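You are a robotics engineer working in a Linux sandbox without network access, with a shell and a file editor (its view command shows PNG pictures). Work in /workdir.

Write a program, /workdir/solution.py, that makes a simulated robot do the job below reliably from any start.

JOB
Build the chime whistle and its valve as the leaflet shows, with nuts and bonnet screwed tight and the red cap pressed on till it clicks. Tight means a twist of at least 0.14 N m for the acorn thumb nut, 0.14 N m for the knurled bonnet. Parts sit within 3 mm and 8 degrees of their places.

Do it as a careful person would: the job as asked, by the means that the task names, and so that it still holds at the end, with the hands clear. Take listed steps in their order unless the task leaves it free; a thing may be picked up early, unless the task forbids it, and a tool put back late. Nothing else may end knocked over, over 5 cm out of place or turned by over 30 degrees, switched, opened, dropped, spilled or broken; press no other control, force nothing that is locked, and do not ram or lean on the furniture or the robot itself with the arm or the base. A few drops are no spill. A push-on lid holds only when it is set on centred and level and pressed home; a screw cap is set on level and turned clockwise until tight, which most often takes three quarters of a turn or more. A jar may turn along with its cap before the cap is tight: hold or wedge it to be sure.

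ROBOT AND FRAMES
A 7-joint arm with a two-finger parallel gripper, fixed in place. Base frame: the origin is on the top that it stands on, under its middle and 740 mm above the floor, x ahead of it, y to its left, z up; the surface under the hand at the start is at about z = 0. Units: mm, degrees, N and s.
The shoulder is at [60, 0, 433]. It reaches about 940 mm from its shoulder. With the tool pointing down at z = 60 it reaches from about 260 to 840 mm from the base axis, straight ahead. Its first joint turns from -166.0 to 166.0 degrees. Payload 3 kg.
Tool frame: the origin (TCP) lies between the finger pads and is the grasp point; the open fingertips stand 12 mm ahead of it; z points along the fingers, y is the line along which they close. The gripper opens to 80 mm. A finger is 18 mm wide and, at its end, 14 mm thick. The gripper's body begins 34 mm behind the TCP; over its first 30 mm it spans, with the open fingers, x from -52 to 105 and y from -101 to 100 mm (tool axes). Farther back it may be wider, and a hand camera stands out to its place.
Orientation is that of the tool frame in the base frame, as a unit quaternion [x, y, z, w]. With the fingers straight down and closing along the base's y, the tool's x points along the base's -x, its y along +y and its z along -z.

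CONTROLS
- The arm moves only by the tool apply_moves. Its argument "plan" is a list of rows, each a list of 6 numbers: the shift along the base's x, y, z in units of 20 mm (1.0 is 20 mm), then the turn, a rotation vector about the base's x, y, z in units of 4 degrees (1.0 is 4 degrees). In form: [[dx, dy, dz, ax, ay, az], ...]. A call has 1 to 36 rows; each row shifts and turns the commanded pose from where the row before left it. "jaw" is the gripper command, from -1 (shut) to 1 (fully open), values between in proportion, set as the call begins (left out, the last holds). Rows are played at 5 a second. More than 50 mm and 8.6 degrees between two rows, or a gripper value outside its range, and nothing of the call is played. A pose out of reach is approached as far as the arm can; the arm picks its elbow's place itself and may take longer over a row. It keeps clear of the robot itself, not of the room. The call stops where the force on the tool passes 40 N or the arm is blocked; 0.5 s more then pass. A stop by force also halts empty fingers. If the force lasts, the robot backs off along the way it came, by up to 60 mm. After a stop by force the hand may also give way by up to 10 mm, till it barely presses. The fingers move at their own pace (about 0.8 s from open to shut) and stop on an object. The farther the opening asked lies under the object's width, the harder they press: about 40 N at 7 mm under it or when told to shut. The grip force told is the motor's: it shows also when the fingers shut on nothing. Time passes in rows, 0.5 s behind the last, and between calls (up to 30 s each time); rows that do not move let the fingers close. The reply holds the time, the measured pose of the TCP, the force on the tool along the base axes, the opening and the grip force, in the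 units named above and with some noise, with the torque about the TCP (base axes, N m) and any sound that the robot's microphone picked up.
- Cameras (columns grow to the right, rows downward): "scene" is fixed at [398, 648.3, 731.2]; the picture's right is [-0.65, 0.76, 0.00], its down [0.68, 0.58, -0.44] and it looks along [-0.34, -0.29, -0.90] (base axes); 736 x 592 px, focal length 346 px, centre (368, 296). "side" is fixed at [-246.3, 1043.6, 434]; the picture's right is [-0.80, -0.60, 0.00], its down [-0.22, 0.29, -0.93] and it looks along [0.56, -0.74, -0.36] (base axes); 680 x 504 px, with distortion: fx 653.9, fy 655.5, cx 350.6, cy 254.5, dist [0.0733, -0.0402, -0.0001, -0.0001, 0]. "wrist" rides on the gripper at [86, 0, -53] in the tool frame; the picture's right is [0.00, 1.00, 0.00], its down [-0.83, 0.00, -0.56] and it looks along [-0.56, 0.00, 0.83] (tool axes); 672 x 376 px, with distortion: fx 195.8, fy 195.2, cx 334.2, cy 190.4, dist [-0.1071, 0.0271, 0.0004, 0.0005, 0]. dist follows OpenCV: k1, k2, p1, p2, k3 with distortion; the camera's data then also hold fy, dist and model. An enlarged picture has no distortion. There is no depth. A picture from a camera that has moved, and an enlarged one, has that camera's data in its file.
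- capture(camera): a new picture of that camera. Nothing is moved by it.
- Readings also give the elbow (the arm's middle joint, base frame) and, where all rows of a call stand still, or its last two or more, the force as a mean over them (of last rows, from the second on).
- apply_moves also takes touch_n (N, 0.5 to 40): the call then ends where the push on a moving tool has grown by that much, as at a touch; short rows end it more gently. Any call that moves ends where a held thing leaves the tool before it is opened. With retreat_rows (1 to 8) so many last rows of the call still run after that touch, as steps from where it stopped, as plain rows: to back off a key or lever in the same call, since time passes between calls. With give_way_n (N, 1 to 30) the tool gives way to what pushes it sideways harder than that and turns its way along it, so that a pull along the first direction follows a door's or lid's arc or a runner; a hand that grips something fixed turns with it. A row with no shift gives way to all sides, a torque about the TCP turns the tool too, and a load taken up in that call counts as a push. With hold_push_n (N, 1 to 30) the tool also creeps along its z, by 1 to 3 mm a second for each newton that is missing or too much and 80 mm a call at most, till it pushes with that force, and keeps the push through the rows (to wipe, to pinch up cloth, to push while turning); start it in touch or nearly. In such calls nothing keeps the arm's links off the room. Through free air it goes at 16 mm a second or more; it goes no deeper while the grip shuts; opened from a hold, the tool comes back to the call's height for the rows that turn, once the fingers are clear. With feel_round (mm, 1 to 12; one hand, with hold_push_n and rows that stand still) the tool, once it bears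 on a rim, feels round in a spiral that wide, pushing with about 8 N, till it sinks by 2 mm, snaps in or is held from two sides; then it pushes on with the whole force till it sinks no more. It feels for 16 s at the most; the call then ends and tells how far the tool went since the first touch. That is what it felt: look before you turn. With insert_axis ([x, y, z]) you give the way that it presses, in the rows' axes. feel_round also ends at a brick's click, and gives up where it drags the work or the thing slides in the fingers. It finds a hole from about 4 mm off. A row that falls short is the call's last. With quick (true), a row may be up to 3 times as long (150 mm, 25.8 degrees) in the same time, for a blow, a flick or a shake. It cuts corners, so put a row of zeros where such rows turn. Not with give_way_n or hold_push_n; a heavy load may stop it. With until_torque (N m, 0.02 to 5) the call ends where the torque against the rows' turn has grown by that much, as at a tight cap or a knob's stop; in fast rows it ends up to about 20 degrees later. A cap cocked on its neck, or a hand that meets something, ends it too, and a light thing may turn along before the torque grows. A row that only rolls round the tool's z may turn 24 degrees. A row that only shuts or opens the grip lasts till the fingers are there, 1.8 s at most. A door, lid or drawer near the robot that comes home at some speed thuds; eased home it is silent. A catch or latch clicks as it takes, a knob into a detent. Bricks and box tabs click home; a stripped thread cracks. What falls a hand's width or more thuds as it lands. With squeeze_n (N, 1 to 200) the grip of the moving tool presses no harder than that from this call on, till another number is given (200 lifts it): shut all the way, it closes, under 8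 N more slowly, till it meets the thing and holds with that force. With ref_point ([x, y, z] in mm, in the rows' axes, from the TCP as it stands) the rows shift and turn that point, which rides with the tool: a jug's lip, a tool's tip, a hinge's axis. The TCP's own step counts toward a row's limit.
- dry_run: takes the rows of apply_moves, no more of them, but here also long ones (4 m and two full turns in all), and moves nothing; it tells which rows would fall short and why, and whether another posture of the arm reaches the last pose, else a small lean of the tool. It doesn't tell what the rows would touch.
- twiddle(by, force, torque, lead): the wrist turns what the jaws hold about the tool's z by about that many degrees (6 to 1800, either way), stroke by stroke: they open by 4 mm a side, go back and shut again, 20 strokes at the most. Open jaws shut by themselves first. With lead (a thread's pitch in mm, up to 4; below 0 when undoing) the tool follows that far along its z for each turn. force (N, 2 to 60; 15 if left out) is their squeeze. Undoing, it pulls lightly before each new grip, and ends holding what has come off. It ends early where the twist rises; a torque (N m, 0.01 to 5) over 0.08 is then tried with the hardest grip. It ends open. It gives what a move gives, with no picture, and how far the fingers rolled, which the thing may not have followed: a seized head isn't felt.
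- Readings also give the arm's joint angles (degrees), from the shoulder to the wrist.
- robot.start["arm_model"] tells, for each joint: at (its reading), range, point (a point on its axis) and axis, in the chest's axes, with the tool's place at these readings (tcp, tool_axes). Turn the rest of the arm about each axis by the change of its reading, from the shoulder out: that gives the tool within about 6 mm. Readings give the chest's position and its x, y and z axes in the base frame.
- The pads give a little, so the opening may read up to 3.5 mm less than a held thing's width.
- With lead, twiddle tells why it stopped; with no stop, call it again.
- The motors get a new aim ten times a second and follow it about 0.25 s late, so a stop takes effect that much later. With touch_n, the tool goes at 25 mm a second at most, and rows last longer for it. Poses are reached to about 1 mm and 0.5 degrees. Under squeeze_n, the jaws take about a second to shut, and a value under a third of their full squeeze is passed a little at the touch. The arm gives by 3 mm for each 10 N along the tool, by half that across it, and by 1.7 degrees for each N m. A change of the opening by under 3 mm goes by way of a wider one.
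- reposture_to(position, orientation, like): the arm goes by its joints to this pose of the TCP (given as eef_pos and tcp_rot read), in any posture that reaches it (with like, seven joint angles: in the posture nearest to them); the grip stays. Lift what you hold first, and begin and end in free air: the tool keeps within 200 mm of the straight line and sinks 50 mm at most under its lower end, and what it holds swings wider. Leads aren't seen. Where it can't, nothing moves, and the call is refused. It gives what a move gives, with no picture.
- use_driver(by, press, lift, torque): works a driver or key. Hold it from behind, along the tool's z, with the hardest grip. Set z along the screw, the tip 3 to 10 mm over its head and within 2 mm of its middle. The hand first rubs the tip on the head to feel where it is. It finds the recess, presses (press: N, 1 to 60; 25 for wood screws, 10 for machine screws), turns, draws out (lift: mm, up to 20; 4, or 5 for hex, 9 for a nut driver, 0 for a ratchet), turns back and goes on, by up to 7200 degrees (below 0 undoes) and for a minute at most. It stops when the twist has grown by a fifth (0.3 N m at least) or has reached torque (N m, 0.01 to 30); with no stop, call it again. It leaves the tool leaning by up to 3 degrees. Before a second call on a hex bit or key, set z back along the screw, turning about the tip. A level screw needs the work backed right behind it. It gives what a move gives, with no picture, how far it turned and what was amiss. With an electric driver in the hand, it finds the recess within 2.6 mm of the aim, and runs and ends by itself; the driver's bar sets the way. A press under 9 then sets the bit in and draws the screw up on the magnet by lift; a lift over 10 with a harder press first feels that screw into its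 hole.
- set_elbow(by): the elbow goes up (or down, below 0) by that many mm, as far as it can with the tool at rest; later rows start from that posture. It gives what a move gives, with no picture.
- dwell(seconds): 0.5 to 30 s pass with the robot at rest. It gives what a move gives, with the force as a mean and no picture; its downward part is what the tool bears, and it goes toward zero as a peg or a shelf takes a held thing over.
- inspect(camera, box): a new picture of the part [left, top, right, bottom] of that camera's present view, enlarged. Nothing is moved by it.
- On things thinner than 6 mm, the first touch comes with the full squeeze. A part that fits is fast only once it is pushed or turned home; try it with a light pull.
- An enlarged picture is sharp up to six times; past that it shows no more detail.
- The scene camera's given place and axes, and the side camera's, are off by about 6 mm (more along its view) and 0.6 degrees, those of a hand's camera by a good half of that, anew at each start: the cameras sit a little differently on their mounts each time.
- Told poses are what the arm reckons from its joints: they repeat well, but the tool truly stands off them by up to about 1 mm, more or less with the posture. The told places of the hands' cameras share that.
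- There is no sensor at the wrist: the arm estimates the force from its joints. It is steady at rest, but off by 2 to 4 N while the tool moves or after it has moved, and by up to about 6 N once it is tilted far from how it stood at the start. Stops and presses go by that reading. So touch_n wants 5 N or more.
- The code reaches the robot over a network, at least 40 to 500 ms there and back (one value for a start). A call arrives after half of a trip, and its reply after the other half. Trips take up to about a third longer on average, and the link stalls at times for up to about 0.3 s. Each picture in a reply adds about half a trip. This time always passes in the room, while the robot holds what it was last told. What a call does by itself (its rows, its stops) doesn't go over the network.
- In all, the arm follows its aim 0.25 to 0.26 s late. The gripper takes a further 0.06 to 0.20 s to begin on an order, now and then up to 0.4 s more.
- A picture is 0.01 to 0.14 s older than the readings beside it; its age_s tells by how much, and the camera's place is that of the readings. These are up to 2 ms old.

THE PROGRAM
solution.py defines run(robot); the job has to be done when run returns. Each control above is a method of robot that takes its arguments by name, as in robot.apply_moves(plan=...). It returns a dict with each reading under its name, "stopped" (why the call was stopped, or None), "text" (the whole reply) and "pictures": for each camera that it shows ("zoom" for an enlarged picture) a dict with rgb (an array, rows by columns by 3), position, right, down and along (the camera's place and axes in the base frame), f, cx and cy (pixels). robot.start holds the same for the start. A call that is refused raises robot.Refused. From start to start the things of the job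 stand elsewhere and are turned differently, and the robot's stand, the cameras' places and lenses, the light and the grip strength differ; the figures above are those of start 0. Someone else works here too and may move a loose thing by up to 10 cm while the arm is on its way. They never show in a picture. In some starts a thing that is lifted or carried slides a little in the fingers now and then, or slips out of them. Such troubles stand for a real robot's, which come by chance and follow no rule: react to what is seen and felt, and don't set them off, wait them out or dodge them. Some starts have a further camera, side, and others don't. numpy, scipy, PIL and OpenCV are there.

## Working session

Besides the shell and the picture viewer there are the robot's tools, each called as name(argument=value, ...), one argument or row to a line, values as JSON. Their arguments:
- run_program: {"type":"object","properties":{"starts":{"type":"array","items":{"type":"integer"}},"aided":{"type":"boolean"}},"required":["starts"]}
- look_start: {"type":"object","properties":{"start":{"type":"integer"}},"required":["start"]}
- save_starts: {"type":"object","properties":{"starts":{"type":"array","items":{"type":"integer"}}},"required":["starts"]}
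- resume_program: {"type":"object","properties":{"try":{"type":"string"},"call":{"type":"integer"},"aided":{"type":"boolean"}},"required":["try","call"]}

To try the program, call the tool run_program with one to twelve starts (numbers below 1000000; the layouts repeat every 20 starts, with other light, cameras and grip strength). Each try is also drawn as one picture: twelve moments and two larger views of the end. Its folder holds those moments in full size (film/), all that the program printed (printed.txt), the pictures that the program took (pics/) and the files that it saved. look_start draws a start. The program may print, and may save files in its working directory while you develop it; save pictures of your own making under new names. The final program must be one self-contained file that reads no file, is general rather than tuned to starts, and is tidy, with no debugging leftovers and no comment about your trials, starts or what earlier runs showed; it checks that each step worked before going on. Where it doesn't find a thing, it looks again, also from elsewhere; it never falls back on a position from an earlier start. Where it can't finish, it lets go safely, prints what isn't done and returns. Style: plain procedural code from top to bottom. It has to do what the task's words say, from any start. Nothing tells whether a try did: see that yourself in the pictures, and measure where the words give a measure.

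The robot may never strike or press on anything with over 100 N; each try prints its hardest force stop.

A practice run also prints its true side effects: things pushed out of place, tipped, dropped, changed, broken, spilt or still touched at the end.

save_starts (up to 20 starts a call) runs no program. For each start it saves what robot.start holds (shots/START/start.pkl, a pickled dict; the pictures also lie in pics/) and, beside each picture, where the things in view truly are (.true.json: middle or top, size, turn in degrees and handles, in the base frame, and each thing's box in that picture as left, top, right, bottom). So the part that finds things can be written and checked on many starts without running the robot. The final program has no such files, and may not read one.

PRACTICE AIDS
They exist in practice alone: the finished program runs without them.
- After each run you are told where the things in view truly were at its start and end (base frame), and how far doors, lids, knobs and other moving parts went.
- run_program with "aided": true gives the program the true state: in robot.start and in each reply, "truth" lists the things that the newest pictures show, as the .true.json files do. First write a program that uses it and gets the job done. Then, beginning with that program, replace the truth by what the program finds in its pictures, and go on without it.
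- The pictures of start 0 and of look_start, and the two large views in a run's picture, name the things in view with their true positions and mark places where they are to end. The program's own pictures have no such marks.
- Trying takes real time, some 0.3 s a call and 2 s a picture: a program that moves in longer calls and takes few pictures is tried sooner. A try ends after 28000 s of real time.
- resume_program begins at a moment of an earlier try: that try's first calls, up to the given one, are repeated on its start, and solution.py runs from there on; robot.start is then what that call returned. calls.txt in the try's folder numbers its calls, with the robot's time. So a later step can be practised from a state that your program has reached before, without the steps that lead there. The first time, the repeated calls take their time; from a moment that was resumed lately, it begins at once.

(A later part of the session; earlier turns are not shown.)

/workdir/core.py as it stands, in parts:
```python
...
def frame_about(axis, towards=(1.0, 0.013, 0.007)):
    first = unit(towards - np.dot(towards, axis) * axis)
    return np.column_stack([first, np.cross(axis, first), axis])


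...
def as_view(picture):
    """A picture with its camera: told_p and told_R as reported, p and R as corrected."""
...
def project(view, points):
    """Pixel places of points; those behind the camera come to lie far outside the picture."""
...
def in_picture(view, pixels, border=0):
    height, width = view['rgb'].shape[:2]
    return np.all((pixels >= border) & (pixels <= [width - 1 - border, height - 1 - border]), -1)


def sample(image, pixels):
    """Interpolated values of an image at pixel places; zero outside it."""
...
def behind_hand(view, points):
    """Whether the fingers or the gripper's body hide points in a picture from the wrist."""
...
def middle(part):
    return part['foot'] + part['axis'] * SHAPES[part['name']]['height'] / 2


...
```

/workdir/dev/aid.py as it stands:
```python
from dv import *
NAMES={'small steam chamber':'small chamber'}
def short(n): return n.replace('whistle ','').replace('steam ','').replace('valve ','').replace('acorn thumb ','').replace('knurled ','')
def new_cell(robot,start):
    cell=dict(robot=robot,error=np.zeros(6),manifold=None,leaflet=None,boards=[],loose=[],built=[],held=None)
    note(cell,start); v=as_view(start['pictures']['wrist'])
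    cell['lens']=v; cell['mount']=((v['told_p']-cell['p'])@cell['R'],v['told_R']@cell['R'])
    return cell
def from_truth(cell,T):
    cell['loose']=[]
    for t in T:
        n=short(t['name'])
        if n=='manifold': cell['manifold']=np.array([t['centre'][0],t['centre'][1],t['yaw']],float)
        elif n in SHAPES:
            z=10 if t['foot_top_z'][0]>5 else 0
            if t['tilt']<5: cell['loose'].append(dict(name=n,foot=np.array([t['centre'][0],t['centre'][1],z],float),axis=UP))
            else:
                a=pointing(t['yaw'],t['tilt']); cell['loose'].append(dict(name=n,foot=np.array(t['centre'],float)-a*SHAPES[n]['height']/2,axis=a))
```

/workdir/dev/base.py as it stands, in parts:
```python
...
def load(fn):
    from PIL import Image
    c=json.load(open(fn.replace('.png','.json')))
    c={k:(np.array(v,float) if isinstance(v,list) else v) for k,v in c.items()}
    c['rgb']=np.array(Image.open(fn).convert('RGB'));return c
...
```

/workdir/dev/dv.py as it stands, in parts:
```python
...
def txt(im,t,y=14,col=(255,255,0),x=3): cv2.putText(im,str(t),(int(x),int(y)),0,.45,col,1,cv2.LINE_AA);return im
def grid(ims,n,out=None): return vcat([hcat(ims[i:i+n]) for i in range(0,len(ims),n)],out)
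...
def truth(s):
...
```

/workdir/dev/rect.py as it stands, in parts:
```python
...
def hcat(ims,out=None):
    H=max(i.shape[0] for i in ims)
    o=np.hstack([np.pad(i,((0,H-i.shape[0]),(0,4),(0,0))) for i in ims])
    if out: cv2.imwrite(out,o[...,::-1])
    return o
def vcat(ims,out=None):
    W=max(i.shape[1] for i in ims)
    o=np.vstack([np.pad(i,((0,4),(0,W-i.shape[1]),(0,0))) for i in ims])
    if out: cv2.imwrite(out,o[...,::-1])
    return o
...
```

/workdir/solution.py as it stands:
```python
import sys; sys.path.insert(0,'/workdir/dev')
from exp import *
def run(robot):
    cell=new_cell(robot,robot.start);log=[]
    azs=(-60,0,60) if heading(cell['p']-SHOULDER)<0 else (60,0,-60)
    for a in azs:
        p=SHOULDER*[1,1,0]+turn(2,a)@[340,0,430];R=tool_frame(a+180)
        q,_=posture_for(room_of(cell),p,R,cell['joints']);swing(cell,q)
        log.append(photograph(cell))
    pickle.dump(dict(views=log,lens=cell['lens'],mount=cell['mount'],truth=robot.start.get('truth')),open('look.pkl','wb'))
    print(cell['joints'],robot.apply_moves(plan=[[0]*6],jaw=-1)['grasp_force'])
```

run_program(
  starts=[0,1,2,3,4,5,6,7,8,9,10,11],
  aided=true,
)

```text
start 0: the program ran to its end; ended at 11 s after 7 calls; force stops 0; side effects: none; picture: runs/018_start0/film.png
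truly, at the start (base frame, mm): whistle manifold middle [354.0, 301.0, 70.0], turned -83.0 degrees; small steam chamber middle [125.0, 365.0, 11.0], turned 69.0 degrees; small whistle spindle middle [127.0, 622.0, 9.0], turned 82.0 degrees; small whistle bell middle [529.0, 566.0, 23.0], turned 33.0 degrees; middle steam chamber middle [265.0, 470.0, 11.0], turned 145.0 degrees; middle whistle spindle middle [269.0, 742.0, 35.0], turned 119.0 degrees; middle whistle bell middle [249.0, 362.0, 29.0], turned -115.0 degrees; large steam chamber middle [185.0, 554.0, 21.0], turned 106.0 degrees; large whistle spindle middle [468.0, 591.0, 52.0], turned 167.0 degrees; large whistle bell middle [215.0, 278.0, 36.0], turned -34.0 degrees; valve spring middle [238.0, 175.0, 15.0], turned 52.0 degrees; valve plunger middle [304.0, 152.0, 6.0], turned -159.0 degrees; acorn thumb nut middle [295.0, -64.0, 23.0], turned -150.0 degrees; acorn thumb nut middle [231.0, -138.0, 13.0], turned -129.0 degrees; acorn thumb nut middle [209.0, 36.0, 23.0], turned 102.0 degrees; knurled bonnet middle [377.0, -113.0, 17.0], turned -97.0 degrees
truly, at the end (base frame, mm): whistle manifold middle [354.0, 301.0, 70.0], turned -83.0 degrees; small steam chamber middle [125.0, 365.0, 11.0], turned 69.0 degrees; small whistle spindle middle [127.0, 622.0, 9.0], turned 82.0 degrees; small whistle bell middle [529.0, 566.0, 23.0], turned 33.0 degrees; middle steam chamber middle [265.0, 470.0, 11.0], turned 145.0 degrees; middle whistle spindle middle [269.0, 742.0, 35.0], turned 119.0 degrees; middle whistle bell middle [249.0, 362.0, 29.0], turned -115.0 degrees; large steam chamber middle [185.0, 554.0, 21.0], turned 106.0 degrees; large whistle spindle middle [468.0, 591.0, 52.0], turned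 167.0 degrees; large whistle bell middle [215.0, 278.0, 36.0], turned -34.0 degrees; valve spring middle [238.0, 175.0, 15.0], turned 52.0 degrees; valve plunger middle [304.0, 152.0, 6.0], turned -159.0 degrees; acorn thumb nut middle [295.0, -64.0, 23.0], turned -150.0 degrees; acorn thumb nut middle [231.0, -138.0, 13.0], turned -129.0 degrees; acorn thumb nut middle [209.0, 36.0, 23.0], turned 102.0 degrees; knurled bonnet middle [377.0, -113.0, 17.0], turned -97.0 degrees
[-58.5 -37.7  -1.5 154.   -0.9  63.9   0.5] 29.5

start 1: the program ran to its end; ended at 10 s after 7 calls; force stops 0; side effects: none; picture: runs/018_start1/film.png
truly, at the start (base frame, mm): whistle manifold middle [384.0, -93.0, 70.0], turned -134.0 degrees; small steam chamber middle [366.0, 6.0, 11.0], turned -121.0 degrees; small whistle spindle middle [390.0, -218.0, 29.0], turned 51.0 degrees; small whistle bell middle [665.0, 223.0, 23.0], turned 111.0 degrees; middle steam chamber middle [648.0, 280.0, 11.0], turned -55.0 degrees; middle whistle spindle middle [569.0, 282.0, 45.0], turned 75.0 degrees; middle whistle bell middle [500.0, 224.0, 39.0], turned 76.0 degrees; large steam chamber middle [572.0, 109.0, 21.0], turned -42.0 degrees; large whistle spindle middle [430.0, 202.0, 52.0], turned -8.0 degrees; large whistle bell middle [308.0, 55.0, 36.0], turned -158.0 degrees; valve spring middle [182.0, -13.0, 15.0], turned -84.0 degrees; valve plunger middle [204.0, -203.0, 32.0], turned -124.0 degrees; acorn thumb nut middle [152.0, -196.0, 23.0], turned 134.0 degrees; acorn thumb nut middle [451.0, -134.0, 13.0], turned -63.0 degrees; acorn thumb nut middle [263.0, -338.0, 23.0], turned -147.0 degrees; knurled bonnet middle [92.0, -455.0, 17.0], turned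 42.0 degrees
truly, at the end (base frame, mm): whistle manifold middle [384.0, -93.0, 70.0], turned -134.0 degrees; small steam chamber middle [366.0, 6.0, 11.0], turned -121.0 degrees; small whistle spindle middle [390.0, -218.0, 29.0], turned 51.0 degrees; small whistle bell middle [665.0, 223.0, 23.0], turned 111.0 degrees; middle steam chamber middle [648.0, 280.0, 11.0], turned -55.0 degrees; middle whistle spindle middle [569.0, 282.0, 45.0], turned 75.0 degrees; middle whistle bell middle [500.0, 224.0, 39.0], turned 76.0 degrees; large steam chamber middle [572.0, 109.0, 21.0], turned -42.0 degrees; large whistle spindle middle [430.0, 202.0, 52.0], turned -8.0 degrees; large whistle bell middle [308.0, 55.0, 36.0], turned -158.0 degrees; valve spring middle [182.0, -13.0, 15.0], turned -84.0 degrees; valve plunger middle [204.0, -203.0, 32.0], turned -124.0 degrees; acorn thumb nut middle [152.0, -196.0, 23.0], turned 134.0 degrees; acorn thumb nut middle [451.0, -134.0, 13.0], turned -63.0 degrees; acorn thumb nut middle [263.0, -338.0, 23.0], turned -147.0 degrees; knurled bonnet middle [92.0, -455.0, 17.0], turned 42.0 degrees
[ 58.5 -37.9   1.4 154.2   0.8  63.7  -0.7] 27.9

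start 2: the program ran to its end; ended at 10 s after 7 calls; force stops 0; side effects: none; picture: runs/018_start2/film.png
truly, at the start (base frame, mm): whistle manifold middle [411.0, 48.0, 70.0], turned -42.0 degrees; small steam chamber middle [533.0, 351.0, 11.0], turned -114.0 degrees; small whistle spindle middle [626.0, 109.0, 39.0], turned -84.0 degrees; small whistle bell middle [776.0, 41.0, 13.0], turned -145.0 degrees; middle steam chamber middle [564.0, 279.0, 21.0], turned -55.0 degrees; middle whistle spindle middle [766.0, 273.0, 35.0], turned 80.0 degrees; middle whistle bell middle [863.0, 116.0, 15.0], turned 80.0 degrees; large steam chamber middle [536.0, 102.0, 11.0], turned -3.0 degrees; large whistle spindle middle [692.0, 376.0, 42.0], turned 37.0 degrees; large whistle bell middle [440.0, 196.0, 36.0], turned -43.0 degrees; valve spring middle [266.0, -373.0, 25.0], turned -96.0 degrees; valve plunger middle [474.0, -103.0, 22.0], turned 19.0 degrees; acorn thumb nut middle [215.0, -111.0, 23.0], turned -158.0 degrees; acorn thumb nut middle [388.0, -104.0, 13.0], turned -59.0 degrees; acorn thumb nut middle [310.0, -27.0, 13.0], turned 99.0 degrees; knurled bonnet middle [162.0, -229.0, 27.0], turned -59.0 degrees
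truly, at the end (base frame, mm): whistle manifold middle [411.0, 48.0, 70.0], turned -42.0 degrees; small steam chamber middle [533.0, 351.0, 11.0], turned -114.0 degrees; small whistle spindle middle [626.0, 109.0, 39.0], turned -84.0 degrees; small whistle bell middle [776.0, 41.0, 13.0], turned -145.0 degrees; middle steam chamber middle [564.0, 279.0, 21.0], turned -55.0 degrees; middle whistle spindle middle [766.0, 273.0, 35.0], turned 80.0 degrees; middle whistle bell middle [863.0, 116.0, 15.0], turned 80.0 degrees; large steam chamber middle [536.0, 102.0, 11.0], turned -3.0 degrees; large whistle spindle middle [692.0, 376.0, 42.0], turned 37.0 degrees; large whistle bell middle [440.0, 196.0, 36.0], turned -43.0 degrees; valve spring middle [266.0, -373.0, 25.0], turned -96.0 degrees; valve plunger middle [474.0, -103.0, 22.0], turned 19.0 degrees; acorn thumb nut middle [215.0, -111.0, 23.0], turned -158.0 degrees; acorn thumb nut middle [388.0, -104.0, 13.0], turned -59.0 degrees; acorn thumb nut middle [310.0, -27.0, 13.0], turned 99.0 degrees; knurled bonnet middle [162.0, -229.0, 27.0], turned -59.0 degrees
[ 58.6 -37.6   1.4 154.    0.9  63.9  -0.7] 16.8

start 3: the program ran to its end; ended at 9 s after 7 calls; force stops 0; side effects: none; picture: runs/018_start3/film.png
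truly, at the start (base frame, mm): whistle manifold middle [309.0, 364.0, 70.0], turned 1.0 degrees; small steam chamber middle [149.0, 596.0, 11.0], turned 127.0 degrees; small whistle spindle middle [306.0, 731.0, 29.0], turned -68.0 degrees; small whistle bell middle [373.0, 548.0, 33.0], turned -125.0 degrees; middle steam chamber middle [450.0, 558.0, 21.0], turned 105.0 degrees; middle whistle spindle middle [259.0, 748.0, 35.0], turned 62.0 degrees; middle whistle bell middle [513.0, 594.0, 29.0], turned 129.0 degrees; large steam chamber middle [279.0, 576.0, 21.0], turned -103.0 degrees; large whistle spindle middle [173.0, 708.0, 42.0], turned 154.0 degrees; large whistle bell middle [500.0, 710.0, 36.0], turned -167.0 degrees; valve spring middle [275.0, 182.0, 15.0], turned 50.0 degrees; valve plunger middle [425.0, 181.0, 22.0], turned -77.0 degrees; acorn thumb nut middle [294.0, -81.0, 23.0], turned -110.0 degrees; acorn thumb nut middle [439.0, 56.0, 23.0], turned -56.0 degrees; acorn thumb nut middle [384.0, 96.0, 23.0], turned 137.0 degrees; knurled bonnet middle [254.0, 125.0, 17.0], turned 176.0 degrees
truly, at the end (base frame, mm): whistle manifold middle [309.0, 364.0, 70.0], turned 1.0 degrees; small steam chamber middle [149.0, 596.0, 11.0], turned 127.0 degrees; small whistle spindle middle [306.0, 731.0, 29.0], turned -68.0 degrees; small whistle bell middle [373.0, 548.0, 33.0], turned -125.0 degrees; middle steam chamber middle [450.0, 558.0, 21.0], turned 105.0 degrees; middle whistle spindle middle [259.0, 748.0, 35.0], turned 62.0 degrees; middle whistle bell middle [513.0, 594.0, 29.0], turned 129.0 degrees; large steam chamber middle [279.0, 576.0, 21.0], turned -103.0 degrees; large whistle spindle middle [173.0, 708.0, 42.0], turned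 154.0 degrees; large whistle bell middle [500.0, 710.0, 36.0], turned -167.0 degrees; valve spring middle [275.0, 182.0, 15.0], turned 50.0 degrees; valve plunger middle [425.0, 181.0, 22.0], turned -77.0 degrees; acorn thumb nut middle [294.0, -81.0, 23.0], turned -110.0 degrees; acorn thumb nut middle [439.0, 56.0, 23.0], turned -56.0 degrees; acorn thumb nut middle [384.0, 96.0, 23.0], turned 137.0 degrees; knurled bonnet middle [254.0, 125.0, 17.0], turned 176.0 degrees
[-58.6 -37.8  -1.3 154.   -0.8  63.8   0.5] 16.7

start 4: the program ran to its end; ended at 14 s after 8 calls; force stops 0; side effects: none; picture: runs/018_start4/film.png
truly, at the start (base frame, mm): whistle manifold middle [395.0, -38.0, 70.0], turned -28.0 degrees; small steam chamber middle [582.0, 59.0, 11.0], turned -122.0 degrees; small whistle spindle middle [757.0, 327.0, 29.0], turned -8.0 degrees; small whistle bell middle [409.0, 151.0, 23.0], turned -28.0 degrees; middle steam chamber middle [334.0, 142.0, 11.0], turned 157.0 degrees; middle whistle spindle middle [509.0, 242.0, 45.0], turned 116.0 degrees; middle whistle bell middle [823.0, 237.0, 16.0], turned 107.0 degrees; large steam chamber middle [482.0, 49.0, 11.0], turned -28.0 degrees; large whistle spindle middle [438.0, 264.0, 42.0], turned -26.0 degrees; large whistle bell middle [524.0, 349.0, 19.0], turned -145.0 degrees; valve spring middle [569.0, -16.0, 15.0], turned -61.0 degrees; valve plunger middle [267.0, -133.0, 32.0], turned 156.0 degrees; acorn thumb nut middle [175.0, -303.0, 23.0], turned -137.0 degrees; acorn thumb nut middle [208.0, -227.0, 23.0], turned 132.0 degrees; acorn thumb nut middle [189.0, -83.0, 23.0], turned 54.0 degrees; knurled bonnet middle [305.0, -416.0, 17.0], turned -84.0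 degrees
truly, at the end (base frame, mm): whistle manifold middle [395.0, -38.0, 70.0], turned -28.0 degrees; small steam chamber middle [582.0, 59.0, 11.0], turned -122.0 degrees; small whistle spindle middle [757.0, 327.0, 29.0], turned -8.0 degrees; small whistle bell middle [409.0, 151.0, 23.0], turned -28.0 degrees; middle steam chamber middle [334.0, 142.0, 11.0], turned 157.0 degrees; middle whistle spindle middle [509.0, 242.0, 45.0], turned 116.0 degrees; middle whistle bell middle [823.0, 237.0, 16.0], turned 107.0 degrees; large steam chamber middle [482.0, 49.0, 11.0], turned -28.0 degrees; large whistle spindle middle [438.0, 264.0, 42.0], turned -26.0 degrees; large whistle bell middle [524.0, 349.0, 19.0], turned -145.0 degrees; valve spring middle [569.0, -16.0, 15.0], turned -61.0 degrees; valve plunger middle [267.0, -133.0, 32.0], turned 156.0 degrees; acorn thumb nut middle [175.0, -303.0, 23.0], turned -137.0 degrees; acorn thumb nut middle [208.0, -227.0, 23.0], turned 132.0 degrees; acorn thumb nut middle [189.0, -83.0, 23.0], turned 54.0 degrees; knurled bonnet middle [305.0, -416.0, 17.0], turned -84.0 degrees
[ 58.5 -37.8   1.3 154.    1.   63.9  -1.1] 21.9

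start 5: the program ran to its end; ended at 9 s after 7 calls; force stops 0; side effects: none; picture: runs/018_start5/film.png
truly, at the start (base frame, mm): whistle manifold middle [405.0, -308.0, 70.0], turned -180.0 degrees; small steam chamber middle [673.0, -122.0, 11.0], turned 141.0 degrees; small whistle spindle middle [659.0, -522.0, 29.0], turned 108.0 degrees; small whistle bell middle [852.0, -250.0, 23.0], turned -102.0 degrees; middle steam chamber middle [358.0, -153.0, 11.0], turned 108.0 degrees; middle whistle spindle middle [799.0, -200.0, 45.0], turned -155.0 degrees; middle whistle bell middle [682.0, -173.0, 39.0], turned -86.0 degrees; large steam chamber middle [842.0, -183.0, 11.0], turned -139.0 degrees; large whistle spindle middle [491.0, -175.0, 42.0], turned -66.0 degrees; large whistle bell middle [487.0, -419.0, 36.0], turned -36.0 degrees; valve spring middle [-45.0, -327.0, 15.0], turned 78.0 degrees; valve plunger middle [40.0, -469.0, 32.0], turned -110.0 degrees; acorn thumb nut middle [433.0, -171.0, 13.0], turned -8.0 degrees; acorn thumb nut middle [307.0, -139.0, 13.0], turned 55.0 degrees; acorn thumb nut middle [243.0, -240.0, 13.0], turned -35.0 degrees; knurled bonnet middle [31.0, -224.0, 27.0], turned 13.0 degrees
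truly, at the end (base frame, mm): whistle manifold middle [405.0, -308.0, 70.0], turned -180.0 degrees; small steam chamber middle [673.0, -122.0, 11.0], turned 141.0 degrees; small whistle spindle middle [659.0, -522.0, 29.0], turned 108.0 degrees; small whistle bell middle [852.0, -250.0, 23.0], turned -102.0 degrees; middle steam chamber middle [358.0, -153.0, 11.0], turned 108.0 degrees; middle whistle spindle middle [799.0, -200.0, 45.0], turned -155.0 degrees; middle whistle bell middle [682.0, -173.0, 39.0], turned -86.0 degrees; large steam chamber middle [842.0, -183.0, 11.0], turned -139.0 degrees; large whistle spindle middle [491.0, -175.0, 42.0], turned -66.0 degrees; large whistle bell middle [487.0, -419.0, 36.0], turned -36.0 degrees; valve spring middle [-45.0, -327.0, 15.0], turned 78.0 degrees; valve plunger middle [40.0, -469.0, 32.0], turned -110.0 degrees; acorn thumb nut middle [433.0, -171.0, 13.0], turned -8.0 degrees; acorn thumb nut middle [307.0, -139.0, 13.0], turned 55.0 degrees; acorn thumb nut middle [243.0, -240.0, 13.0], turned -35.0 degrees; knurled bonnet middle [31.0, -224.0, 27.0], turned 13.0 degrees
[-58.6 -38.   -1.5 154.3  -0.8  63.6   0.6] 29.3

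start 6: the program ran to its end; ended at 11 s after 7 calls; force stops 0; side effects: none; picture: runs/018_start6/film.png
truly, at the start (base frame, mm): whistle manifold middle [370.0, 204.0, 70.0], turned -82.0 degrees; small steam chamber middle [219.0, 230.0, 11.0], turned 95.0 degrees; small whistle spindle middle [214.0, 410.0, 39.0], turned 12.0 degrees; small whistle bell middle [301.0, 595.0, 33.0], turned -78.0 degrees; middle steam chamber middle [146.0, 349.0, 11.0], turned 116.0 degrees; middle whistle spindle middle [530.0, 441.0, 35.0], turned -175.0 degrees; middle whistle bell middle [386.0, 382.0, 39.0], turned 138.0 degrees; large steam chamber middle [225.0, 612.0, 21.0], turned -35.0 degrees; large whistle spindle middle [318.0, 661.0, 42.0], turned -165.0 degrees; large whistle bell middle [517.0, 481.0, 19.0], turned -113.0 degrees; valve spring middle [153.0, 102.0, 15.0], turned 63.0 degrees; valve plunger middle [203.0, -249.0, 22.0], turned 106.0 degrees; acorn thumb nut middle [388.0, -239.0, 13.0], turned 0.0 degrees; acorn thumb nut middle [279.0, 36.0, 13.0], turned 54.0 degrees; acorn thumb nut middle [371.0, -132.0, 23.0], turned 158.0 degrees; knurled bonnet middle [447.0, -111.0, 27.0], turned 174.0 degrees
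truly, at the end (base frame, mm): whistle manifold middle [370.0, 204.0, 70.0], turned -82.0 degrees; small steam chamber middle [219.0, 230.0, 11.0], turned 95.0 degrees; small whistle spindle middle [214.0, 410.0, 39.0], turned 12.0 degrees; small whistle bell middle [301.0, 595.0, 33.0], turned -78.0 degrees; middle steam chamber middle [146.0, 349.0, 11.0], turned 116.0 degrees; middle whistle spindle middle [530.0, 441.0, 35.0], turned -175.0 degrees; middle whistle bell middle [386.0, 382.0, 39.0], turned 138.0 degrees; large steam chamber middle [225.0, 612.0, 21.0], turned -35.0 degrees; large whistle spindle middle [318.0, 661.0, 42.0], turned -165.0 degrees; large whistle bell middle [517.0, 481.0, 19.0], turned -113.0 degrees; valve spring middle [153.0, 102.0, 15.0], turned 63.0 degrees; valve plunger middle [203.0, -249.0, 22.0], turned 106.0 degrees; acorn thumb nut middle [388.0, -239.0, 13.0], turned 0.0 degrees; acorn thumb nut middle [279.0, 36.0, 13.0], turned 54.0 degrees; acorn thumb nut middle [371.0, -132.0, 23.0], turned 158.0 degrees; knurled bonnet middle [447.0, -111.0, 27.0], turned 174.0 degrees
[-58.5 -37.9  -1.6 154.2  -0.7  63.7   0.8] 31.7

start 7: the program ran to its end; ended at 11 s after 7 calls; force stops 0; side effects: none; picture: runs/018_start7/film.png
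truly, at the start (base frame, mm): whistle manifold middle [300.0, -330.0, 70.0], turned 180.0 degrees; small steam chamber middle [301.0, -216.0, 11.0], turned 23.0 degrees; small whistle spindle middle [253.0, -235.0, 29.0], turned 15.0 degrees; small whistle bell middle [680.0, -160.0, 33.0], turned -159.0 degrees; middle steam chamber middle [534.0, -204.0, 21.0], turned 112.0 degrees; middle whistle spindle middle [696.0, -510.0, 35.0], turned -21.0 degrees; middle whistle bell middle [416.0, -255.0, 29.0], turned 90.0 degrees; large steam chamber middle [644.0, -341.0, 21.0], turned 110.0 degrees; large whistle spindle middle [600.0, -518.0, 12.0], turned 173.0 degrees; large whistle bell middle [259.0, -118.0, 36.0], turned -73.0 degrees; valve spring middle [-87.0, -502.0, 15.0], turned 29.0 degrees; valve plunger middle [-126.0, -256.0, 22.0], turned 91.0 degrees; acorn thumb nut middle [395.0, -430.0, 13.0], turned 49.0 degrees; acorn thumb nut middle [-38.0, -373.0, 23.0], turned 43.0 degrees; acorn thumb nut middle [100.0, -281.0, 23.0], turned -84.0 degrees; knurled bonnet middle [-5.0, -440.0, 27.0], turned -114.0 degrees
truly, at the end (base frame, mm): whistle manifold middle [300.0, -330.0, 70.0], turned 180.0 degrees; small steam chamber middle [301.0, -216.0, 11.0], turned 23.0 degrees; small whistle spindle middle [253.0, -235.0, 29.0], turned 15.0 degrees; small whistle bell middle [680.0, -160.0, 33.0], turned -159.0 degrees; middle steam chamber middle [534.0, -204.0, 21.0], turned 112.0 degrees; middle whistle spindle middle [696.0, -510.0, 35.0], turned -21.0 degrees; middle whistle bell middle [416.0, -255.0, 29.0], turned 90.0 degrees; large steam chamber middle [644.0, -341.0, 21.0], turned 110.0 degrees; large whistle spindle middle [600.0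, -518.0, 12.0], turned 173.0 degrees; large whistle bell middle [259.0, -118.0, 36.0], turned -73.0 degrees; valve spring middle [-87.0, -502.0, 15.0], turned 29.0 degrees; valve plunger middle [-126.0, -256.0, 22.0], turned 91.0 degrees; acorn thumb nut middle [395.0, -430.0, 13.0], turned 49.0 degrees; acorn thumb nut middle [-38.0, -373.0, 23.0], turned 43.0 degrees; acorn thumb nut middle [100.0, -281.0, 23.0], turned -84.0 degrees; knurled bonnet middle [-5.0, -440.0, 27.0], turned -114.0 degrees
[-58.7 -37.6  -1.3 154.   -0.8  63.9   0.7] 32.4

start 8: the program ran to its end; ended at 9 s after 7 calls; force stops 0; side effects: none; picture: runs/018_start8/film.png
truly, at the start (base frame, mm): whistle manifold middle [283.0, 354.0, 70.0], turned 17.0 degrees; small steam chamber middle [140.0, 558.0, 11.0], turned 109.0 degrees; small whistle spindle middle [198.0, 515.0, 29.0], turned 79.0 degrees; small whistle bell middle [238.0, 507.0, 23.0], turned 177.0 degrees; middle steam chamber middle [151.0, 751.0, 11.0], turned -41.0 degrees; middle whistle spindle middle [275.0, 693.0, 45.0], turned 74.0 degrees; middle whistle bell middle [112.0, 628.0, 29.0], turned -51.0 degrees; large steam chamber middle [500.0, 652.0, 11.0], turned -63.0 degrees; large whistle spindle middle [420.0, 774.0, 52.0], turned -156.0 degrees; large whistle bell middle [414.0, 516.0, 36.0], turned 54.0 degrees; valve spring middle [491.0, 107.0, 6.0], turned 110.0 degrees; valve plunger middle [300.0, 229.0, 22.0], turned -59.0 degrees; acorn thumb nut middle [403.0, -12.0, 13.0], turned -132.0 degrees; acorn thumb nut middle [224.0, 73.0, 23.0], turned -11.0 degrees; acorn thumb nut middle [285.0, 140.0, 23.0], turned -74.0 degrees; knurled bonnet middle [347.0, -35.0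, 13.0], turned 13.0 degrees
truly, at the end (base frame, mm): whistle manifold middle [283.0, 354.0, 70.0], turned 17.0 degrees; small steam chamber middle [140.0, 558.0, 11.0], turned 109.0 degrees; small whistle spindle middle [198.0, 515.0, 29.0], turned 79.0 degrees; small whistle bell middle [238.0, 507.0, 23.0], turned 177.0 degrees; middle steam chamber middle [151.0, 751.0, 11.0], turned -41.0 degrees; middle whistle spindle middle [275.0, 693.0, 45.0], turned 74.0 degrees; middle whistle bell middle [112.0, 628.0, 29.0], turned -51.0 degrees; large steam chamber middle [500.0, 652.0, 11.0], turned -63.0 degrees; large whistle spindle middle [420.0, 774.0, 52.0], turned -156.0 degrees; large whistle bell middle [414.0, 516.0, 36.0], turned 54.0 degrees; valve spring middle [491.0, 107.0, 6.0], turned 110.0 degrees; valve plunger middle [300.0, 229.0, 22.0], turned -59.0 degrees; acorn thumb nut middle [403.0, -12.0, 13.0], turned -132.0 degrees; acorn thumb nut middle [224.0, 73.0, 23.0], turned -11.0 degrees; acorn thumb nut middle [285.0, 140.0, 23.0], turned -74.0 degrees; knurled bonnet middle [347.0, -35.0, 13.0], turned 13.0 degrees
[-58.6 -37.9  -1.5 154.2  -0.7  63.8   0.4] 27.9

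start 9: the program ran to its end; ended at 9 s after 7 calls; force stops 0; side effects: none; picture: runs/018_start9/film.png
truly, at the start (base frame, mm): whistle manifold middle [440.0, -7.0, 70.0], turned 58.0 degrees; small steam chamber middle [599.0, 338.0, 21.0], turned 46.0 degrees; small whistle spindle middle [734.0, 330.0, 9.0], turned 131.0 degrees; small whistle bell middle [637.0, 195.0, 33.0], turned 27.0 degrees; middle steam chamber middle [452.0, 192.0, 11.0], turned 161.0 degrees; middle whistle spindle middle [692.0, 372.0, 35.0], turned -145.0 degrees; middle whistle bell middle [540.0, -60.0, 29.0], turned -16.0 degrees; large steam chamber middle [579.0, 168.0, 21.0], turned 139.0 degrees; large whistle spindle middle [767.0, 185.0, 52.0], turned -118.0 degrees; large whistle bell middle [340.0, 64.0, 36.0], turned -120.0 degrees; valve spring middle [235.0, -92.0, 25.0], turned 163.0 degrees; valve plunger middle [390.0, -295.0, 22.0], turned -172.0 degrees; acorn thumb nut middle [344.0, 134.0, 13.0], turned 129.0 degrees; acorn thumb nut middle [410.0, -339.0, 13.0], turned -92.0 degrees; acorn thumb nut middle [64.0, -265.0, 13.0], turned 98.0 degrees; knurled bonnet middle [199.0, -355.0, 17.0], turned -109.0 degrees
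truly, at the end (base frame, mm): whistle manifold middle [440.0, -7.0, 70.0], turned 58.0 degrees; small steam chamber middle [599.0, 338.0, 21.0], turned 46.0 degrees; small whistle spindle middle [734.0, 330.0, 9.0], turned 131.0 degrees; small whistle bell middle [637.0, 195.0, 33.0], turned 27.0 degrees; middle steam chamber middle [452.0, 192.0, 11.0], turned 161.0 degrees; middle whistle spindle middle [692.0, 372.0, 35.0], turned -145.0 degrees; middle whistle bell middle [540.0, -60.0, 29.0], turned -16.0 degrees; large steam chamber middle [579.0, 168.0, 21.0], turned 139.0 degrees; large whistle spindle middle [767.0, 185.0, 52.0], turned -118.0 degrees; large whistle bell middle [340.0, 64.0, 36.0], turned -120.0 degrees; valve spring middle [235.0, -92.0, 25.0], turned 163.0 degrees; valve plunger middle [390.0, -295.0, 22.0], turned -172.0 degrees; acorn thumb nut middle [344.0, 134.0, 13.0], turned 129.0 degrees; acorn thumb nut middle [410.0, -339.0, 13.0], turned -92.0 degrees; acorn thumb nut middle [64.0, -265.0, 13.0], turned 98.0 degrees; knurled bonnet middle [199.0, -355.0, 17.0], turned -109.0 degrees
[ 58.5 -38.    1.6 154.3   0.9  63.5  -0.5] 16.2

start 10: the program ran to its end; ended at 13 s after 8 calls; force stops 0; side effects: none; picture: runs/018_start10/film.png
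truly, at the start (base frame, mm): whistle manifold middle [383.0, 56.0, 70.0], turned 139.0 degrees; small steam chamber middle [745.0, 52.0, 11.0], turned -37.0 degrees; small whistle spindle middle [662.0, 341.0, 39.0], turned -75.0 degrees; small whistle bell middle [614.0, 43.0, 33.0], turned 65.0 degrees; middle steam chamber middle [596.0, 378.0, 11.0], turned -98.0 degrees; middle whistle spindle middle [798.0, 132.0, 45.0], turned -146.0 degrees; middle whistle bell middle [697.0, 351.0, 29.0], turned 63.0 degrees; large steam chamber middle [436.0, 134.0, 11.0], turned -47.0 degrees; large whistle spindle middle [644.0, 408.0, 42.0], turned -25.0 degrees; large whistle bell middle [448.0, 274.0, 36.0], turned 100.0 degrees; valve spring middle [232.0, -225.0, 25.0], turned -180.0 degrees; valve plunger middle [295.0, -140.0, 32.0], turned 102.0 degrees; acorn thumb nut middle [113.0, -196.0, 23.0], turned -103.0 degrees; acorn thumb nut middle [174.0, -205.0, 23.0], turned 107.0 degrees; acorn thumb nut middle [203.0, -354.0, 13.0], turned -148.0 degrees; knurled bonnet middle [68.0, -284.0, 17.0], turned 122.0 degrees
truly, at the end (base frame, mm): whistle manifold middle [383.0, 56.0, 70.0], turned 139.0 degrees; small steam chamber middle [745.0, 52.0, 11.0], turned -37.0 degrees; small whistle spindle middle [662.0, 341.0, 39.0], turned -75.0 degrees; small whistle bell middle [614.0, 43.0, 33.0], turned 65.0 degrees; middle steam chamber middle [596.0, 378.0, 11.0], turned -98.0 degrees; middle whistle spindle middle [798.0, 132.0, 45.0], turned -146.0 degrees; middle whistle bell middle [697.0, 351.0, 29.0], turned 63.0 degrees; large steam chamber middle [436.0, 134.0, 11.0], turned -47.0 degrees; large whistle spindle middle [644.0, 408.0, 42.0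], turned -25.0 degrees; large whistle bell middle [448.0, 274.0, 36.0], turned 100.0 degrees; valve spring middle [232.0, -225.0, 25.0], turned -180.0 degrees; valve plunger middle [295.0, -140.0, 32.0], turned 102.0 degrees; acorn thumb nut middle [113.0, -196.0, 23.0], turned -103.0 degrees; acorn thumb nut middle [174.0, -205.0, 23.0], turned 107.0 degrees; acorn thumb nut middle [203.0, -354.0, 13.0], turned -148.0 degrees; knurled bonnet middle [68.0, -284.0, 17.0], turned 122.0 degrees
[ 58.4 -37.7   1.5 154.    0.9  63.9  -0.7] 14.0

start 11: the program ran to its end; ended at 11 s after 7 calls; force stops 0; side effects: none; picture: runs/018_start11/film.png
truly, at the start (base frame, mm): whistle manifold middle [358.0, -75.0, 70.0], turned -134.0 degrees; small steam chamber middle [565.0, 290.0, 21.0], turned 164.0 degrees; small whistle spindle middle [596.0, 95.0, 39.0], turned 142.0 degrees; small whistle bell middle [745.0, 9.0, 13.0], turned 34.0 degrees; middle steam chamber middle [528.0, 228.0, 21.0], turned -51.0 degrees; middle whistle spindle middle [716.0, 173.0, 35.0], turned -150.0 degrees; middle whistle bell middle [310.0, 25.0, 29.0], turned 7.0 degrees; large steam chamber middle [393.0, 184.0, 14.0], turned -70.0 degrees; large whistle spindle middle [405.0, 260.0, 12.0], turned 36.0 degrees; large whistle bell middle [633.0, 299.0, 18.0], turned 130.0 degrees; valve spring middle [206.0, -499.0, 15.0], turned -110.0 degrees; valve plunger middle [108.0, -437.0, 22.0], turned -111.0 degrees; acorn thumb nut middle [253.0, -57.0, 13.0], turned 161.0 degrees; acorn thumb nut middle [32.0, -283.0, 23.0], turned -131.0 degrees; acorn thumb nut middle [380.0, -221.0, 13.0], turned 28.0 degrees; knurled bonnet middle [218.0, -182.0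, 17.0], turned 100.0 degrees
truly, at the end (base frame, mm): whistle manifold middle [358.0, -75.0, 70.0], turned -134.0 degrees; small steam chamber middle [565.0, 290.0, 21.0], turned 164.0 degrees; small whistle spindle middle [596.0, 95.0, 39.0], turned 142.0 degrees; small whistle bell middle [745.0, 9.0, 13.0], turned 34.0 degrees; middle steam chamber middle [528.0, 228.0, 21.0], turned -51.0 degrees; middle whistle spindle middle [716.0, 173.0, 35.0], turned -150.0 degrees; middle whistle bell middle [310.0, 25.0, 29.0], turned 7.0 degrees; large steam chamber middle [393.0, 184.0, 14.0], turned -70.0 degrees; large whistle spindle middle [405.0, 260.0, 12.0], turned 36.0 degrees; large whistle bell middle [633.0, 299.0, 18.0], turned 130.0 degrees; valve spring middle [206.0, -499.0, 15.0], turned -110.0 degrees; valve plunger middle [108.0, -437.0, 22.0], turned -111.0 degrees; acorn thumb nut middle [253.0, -57.0, 13.0], turned 161.0 degrees; acorn thumb nut middle [32.0, -283.0, 23.0], turned -131.0 degrees; acorn thumb nut middle [380.0, -221.0, 13.0], turned 28.0 degrees; knurled bonnet middle [218.0, -182.0, 17.0], turned 100.0 degrees
[-58.4 -37.8  -1.6 154.1  -0.9  63.8   0.6] 29.3
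```

```bash
sed -n 7,24p /tmp/top.txt | cut -c1-100; cd /workdir; stat -c '%y %n' runs/018*/solution.py runs/018*/look.pkl | cut -c12-19,36- | sort | tr '\n' ' '
```

```text
  PID USER      PR  NI    VIRT    RES    SHR S  %CPU  %MEM     TIME+ COMMAND
    1 root      10 -10   65348  13228  10076 S   0.0   0.3   0:31.36 process_a+
    2 root      20   0       0      0      0 S   0.0   0.0   0:00.00 kthreadd
    3 root      20   0       0      0      0 S   0.0   0.0   0:00.00 pool_work+
    4 root       0 -20       0      0      0 I   0.0   0.0   0:00.00 kworker/R+
    5 root       0 -20       0      0      0 I   0.0   0.0   0:00.00 kworker/R+
  PID USER      PR  NI    VIRT    RES    SHR S  %CPU  %MEM     TIME+ COMMAND
 3188 agent     20   0  369748  89664  46100 R  77.9   2.2   0:00.32 python3.13
    1 root      10 -10   67340  14864  10076 S   4.9   0.4   0:31.42 process_a+
    2 root      20   0       0      0      0 S   0.0   0.0   0:00.00 kthreadd
    3 root      20   0       0      0      0 S   0.0   0.0   0:00.00 pool_work+
    4 root       0 -20       0      0      0 I   0.0   0.0   0:00.00 kworker/R+
  PID USER      PR  NI    VIRT    RES    SHR S  %CPU  %MEM     TIME+ COMMAND
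    1 root      10 -10   70624  17000  10076 S   0.0   0.4   0:31.52 process_a+
    2 root      20   0       0      0      0 S   0.0   0.0   0:00.00 kthreadd
    3 root      20   0       0      0      0 S   0.0   0.0   0:00.00 pool_work+
    4 root       0 -20       0      0      0 I   0.0   0.0   0:00.00 kworker/R+
    5 root       0 -20       0      0      0 I   0.0   0.0   0:00.00 kworker/R+
20:54:38 runs/018_start11/solution.py 20:54:39 runs/018_start10/solution.py 20:54:39 runs/018_start2/solution.py 20:54:39 runs/018_start8/solution.py 20:54:51 runs/018_start8/look.pkl 20:54:52 runs/018_start11/look.pkl 20:54:52 runs/018_start2/look.pkl 20:54:54 runs/018_start10/look.pkl 20:55:05 runs/018_start6/solution.py 20:55:07 runs/018_start9/solution.py 20:55:08 runs/018_start1/solution.py 20:55:09 runs/018_start7/solution.py 20:55:18 runs/018_start6/look.pkl 20:55:20 runs/018_start1/look.pkl 20:55:21 runs/018_start7/look.pkl 20:55:21 runs/018_start9/look.pkl 20:55:34 runs/018_start4/solution.py 20:55:35 runs/018_start0/solution.py 20:55:39 runs/018_start5/solution.py 20:55:40 runs/018_start3/solution.py 20:55:48 runs/018_start0/look.pkl 20:55:51 runs/018_start3/look.pkl 20:55:51 runs/018_start5/look.pkl 20:55:52 runs/018_start4/look.pkl 
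```

```bash
cd /workdir; cat > dev/a1.py <<'E'
from dv import *
def look(s): return pickle.load(open(glob.glob(f'/workdir/runs/01[89]_start{s}/look.pkl')[0],'rb'))
def mosaic(views,z=0,S=3):
    x,y=np.meshgrid(np.arange(-250,1000,S),np.arange(-900,950,S));P=np.dstack([x,y,0*x+z]).astype(float)
    best=np.full(x.shape,1e9);out=np.zeros(x.shape+(3,),'u1')
    for v in views:
        u=project(v,P);d=np.linalg.norm(P-v['p'],axis=2);ok=in_picture(v,u)&~behind_hand(v,P)&(d<best)
        out[ok]=sample(v['rgb'],u)[ok];best[ok]=d[ok]
    return out
if __name__=='__main__':
    L=look(0);a=hcat([v['rgb'] for v in L['views']])
    vcat([a,hcat([mosaic(look(s)['views'])[::-1] for s in (0,2,5,6,8)])],'pics/a.png')
E
python dev/a1.py
```

```text
(no output)
```

View /workdir/pics/a.png

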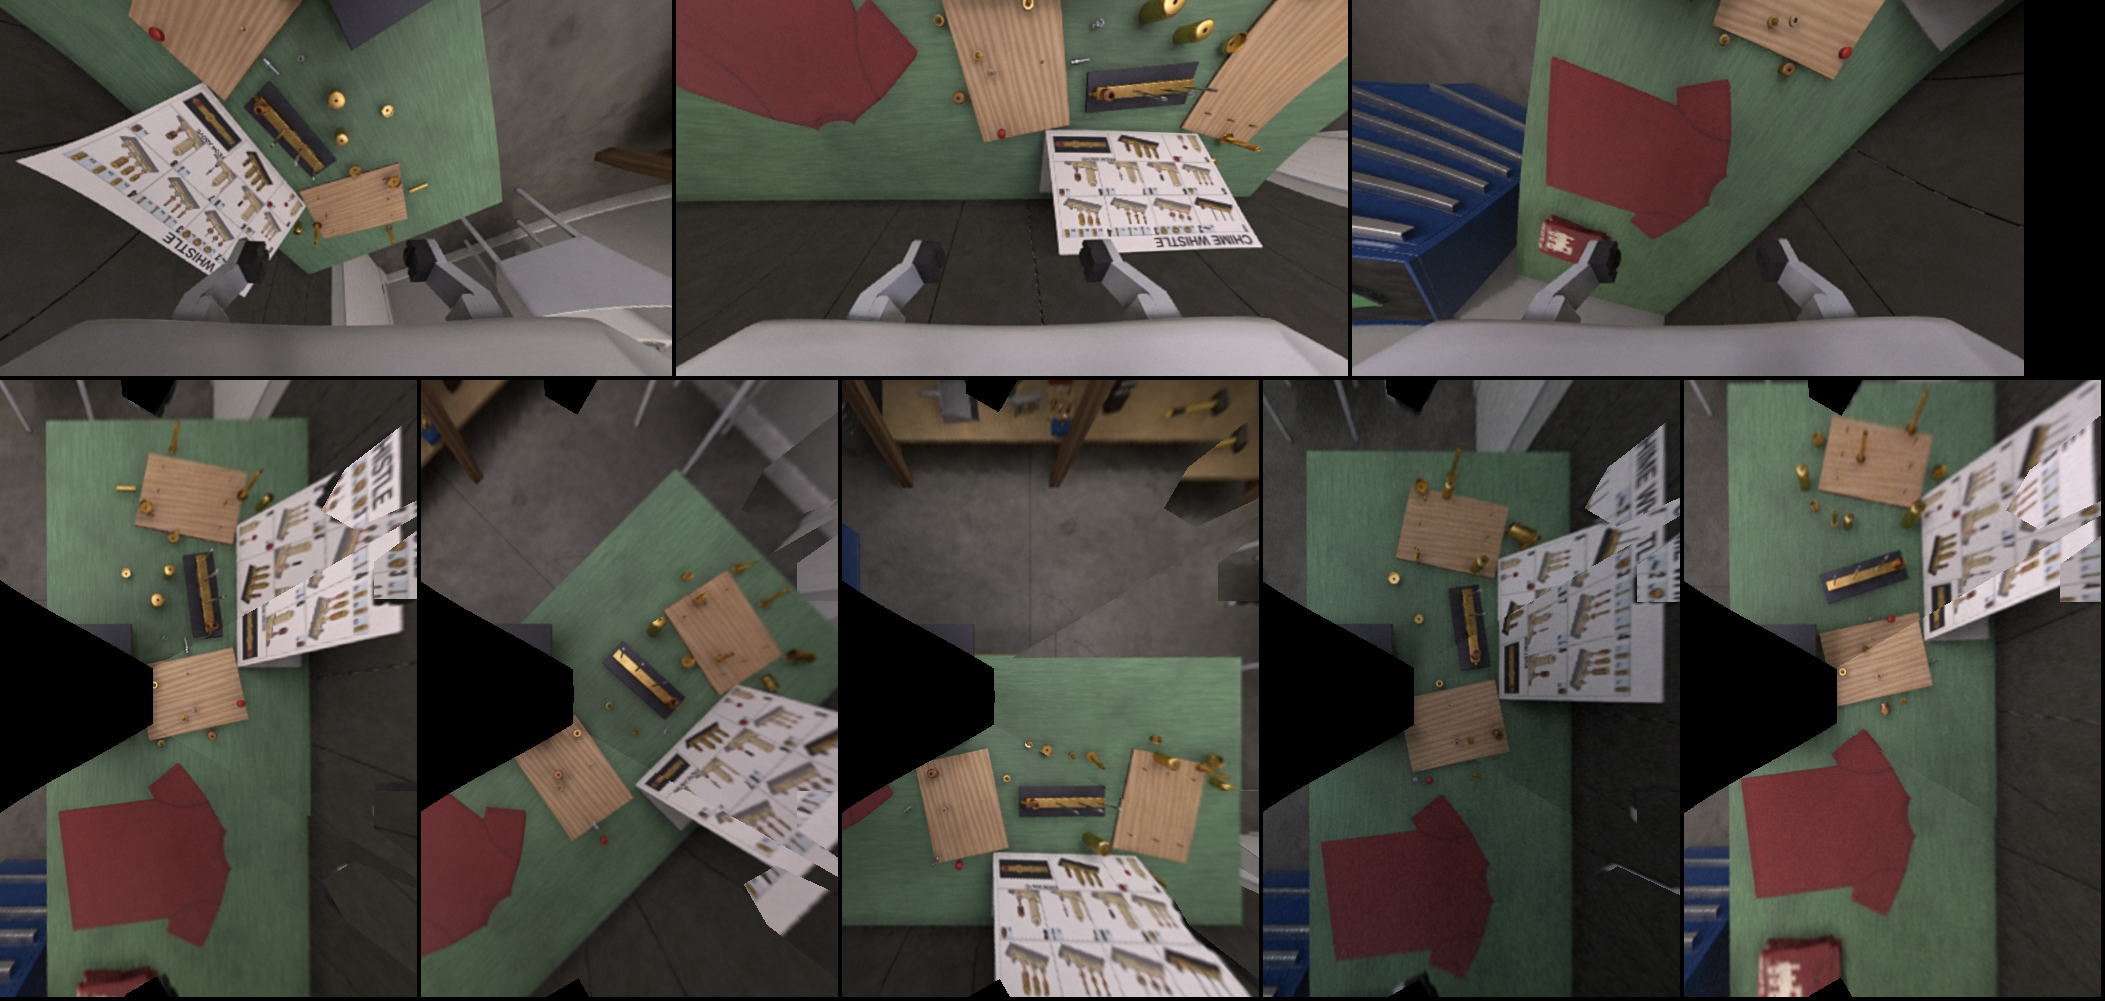

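```bash
cd /workdir; cat > dev/a2.py <<'E'
from a1 import *
from aid import from_truth
def chroma(rgb,s=1.):
    l=np.log(cv2.GaussianBlur(rgb.astype('f4'),(0,0),s)+6);return np.dstack([l[...,0]-l[...,1],l[...,2]-l[...,1],l[...,1]])
def sil(v,part):
    m=np.zeros(v['rgb'].shape[:2],'u1')
    for ring in SHAPES[part['name']]['rings']:
        u=project(v,part['foot']+ring@frame_about(part['axis']).T)
        cv2.fillConvexPoly(m,cv2.convexHull(np.rint(u).astype('i4')),1)
    return m
ims=[]
col=dict(brass=(255,200,0),copper=(255,0,255),steel=(0,200,255))
for s in (0,5,8,11,13,18):
    L=pickle.load(open(f'runs/005_start{s}/log.pkl','rb'));cell={};from_truth(cell,truth(s))
    V=[as_view(p) for p in L if p['tag']=='tile'];im=np.zeros((420,420,3),'f4');acc={}
    W=np.vstack([chroma(as_view(p)['rgb']).reshape(-1,3) for p in L if p['tag']=='wide']);g=W[(W[:,0]<-.17)&(W[:,1]<-.05)];m=np.median(g,0);print(s,'mat',m,g.std(0))
    for v in V:
        c=chroma(v['rgb'])-m;acc.setdefault('all',[]).append(c[::3,::3].reshape(-1,3))
        for part in cell['loose']:
            if np.linalg.norm(part['foot']-v['p'])<560 and in_picture(v,project(v,middle(part))):
                k=cv2.erode(sil(v,part),np.ones((5,5),'u1'))>0;acc.setdefault(SHAPES[part['name']]['colour'],[]).append(c[k])
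    for k in acc:
        c=np.vstack(acc[k]);h=np.histogram2d(c[:,1],c[:,0],105,[[-1.4,.8],[-.4,1.8]])[0];h=cv2.resize(np.log1p(h)/np.log1p(h.max()),(420,420),interpolation=0)[...,None]
        im=h*200+im if k=='all' else im*(1-h)+h*col[k]
    im=np.clip(im,0,255).astype('u1')
    for t in np.arange(-1.4,1.8,.2): txt(im,f'{t:.1f}',12,(255,255,255),(t+.4)/2.2*420-8);txt(im,f'{t:.1f}',(t+1.4)/2.2*420+4 and int((t+1.4)/2.2*420+4),(255,255,255))
    ims.append(im)
grid(ims,3,'pics/a.png')
E
python dev/a2.py
```

```text
0 mat [-0.18 -0.22  4.5 ] [0.01 0.02 0.18]
5 mat [-0.18 -0.2   4.43] [0.01 0.01 0.26]
8 mat [-0.18 -0.2   4.5 ] [0.01 0.02 0.21]
11 mat [-0.2  -0.19  4.7 ] [0.01 0.02 0.22]
13 mat [-0.18 -0.19  4.63] [0.01 0.02 0.23]
18 mat [-0.19 -0.13  4.54] [0.02 0.02 0.2 ]
```

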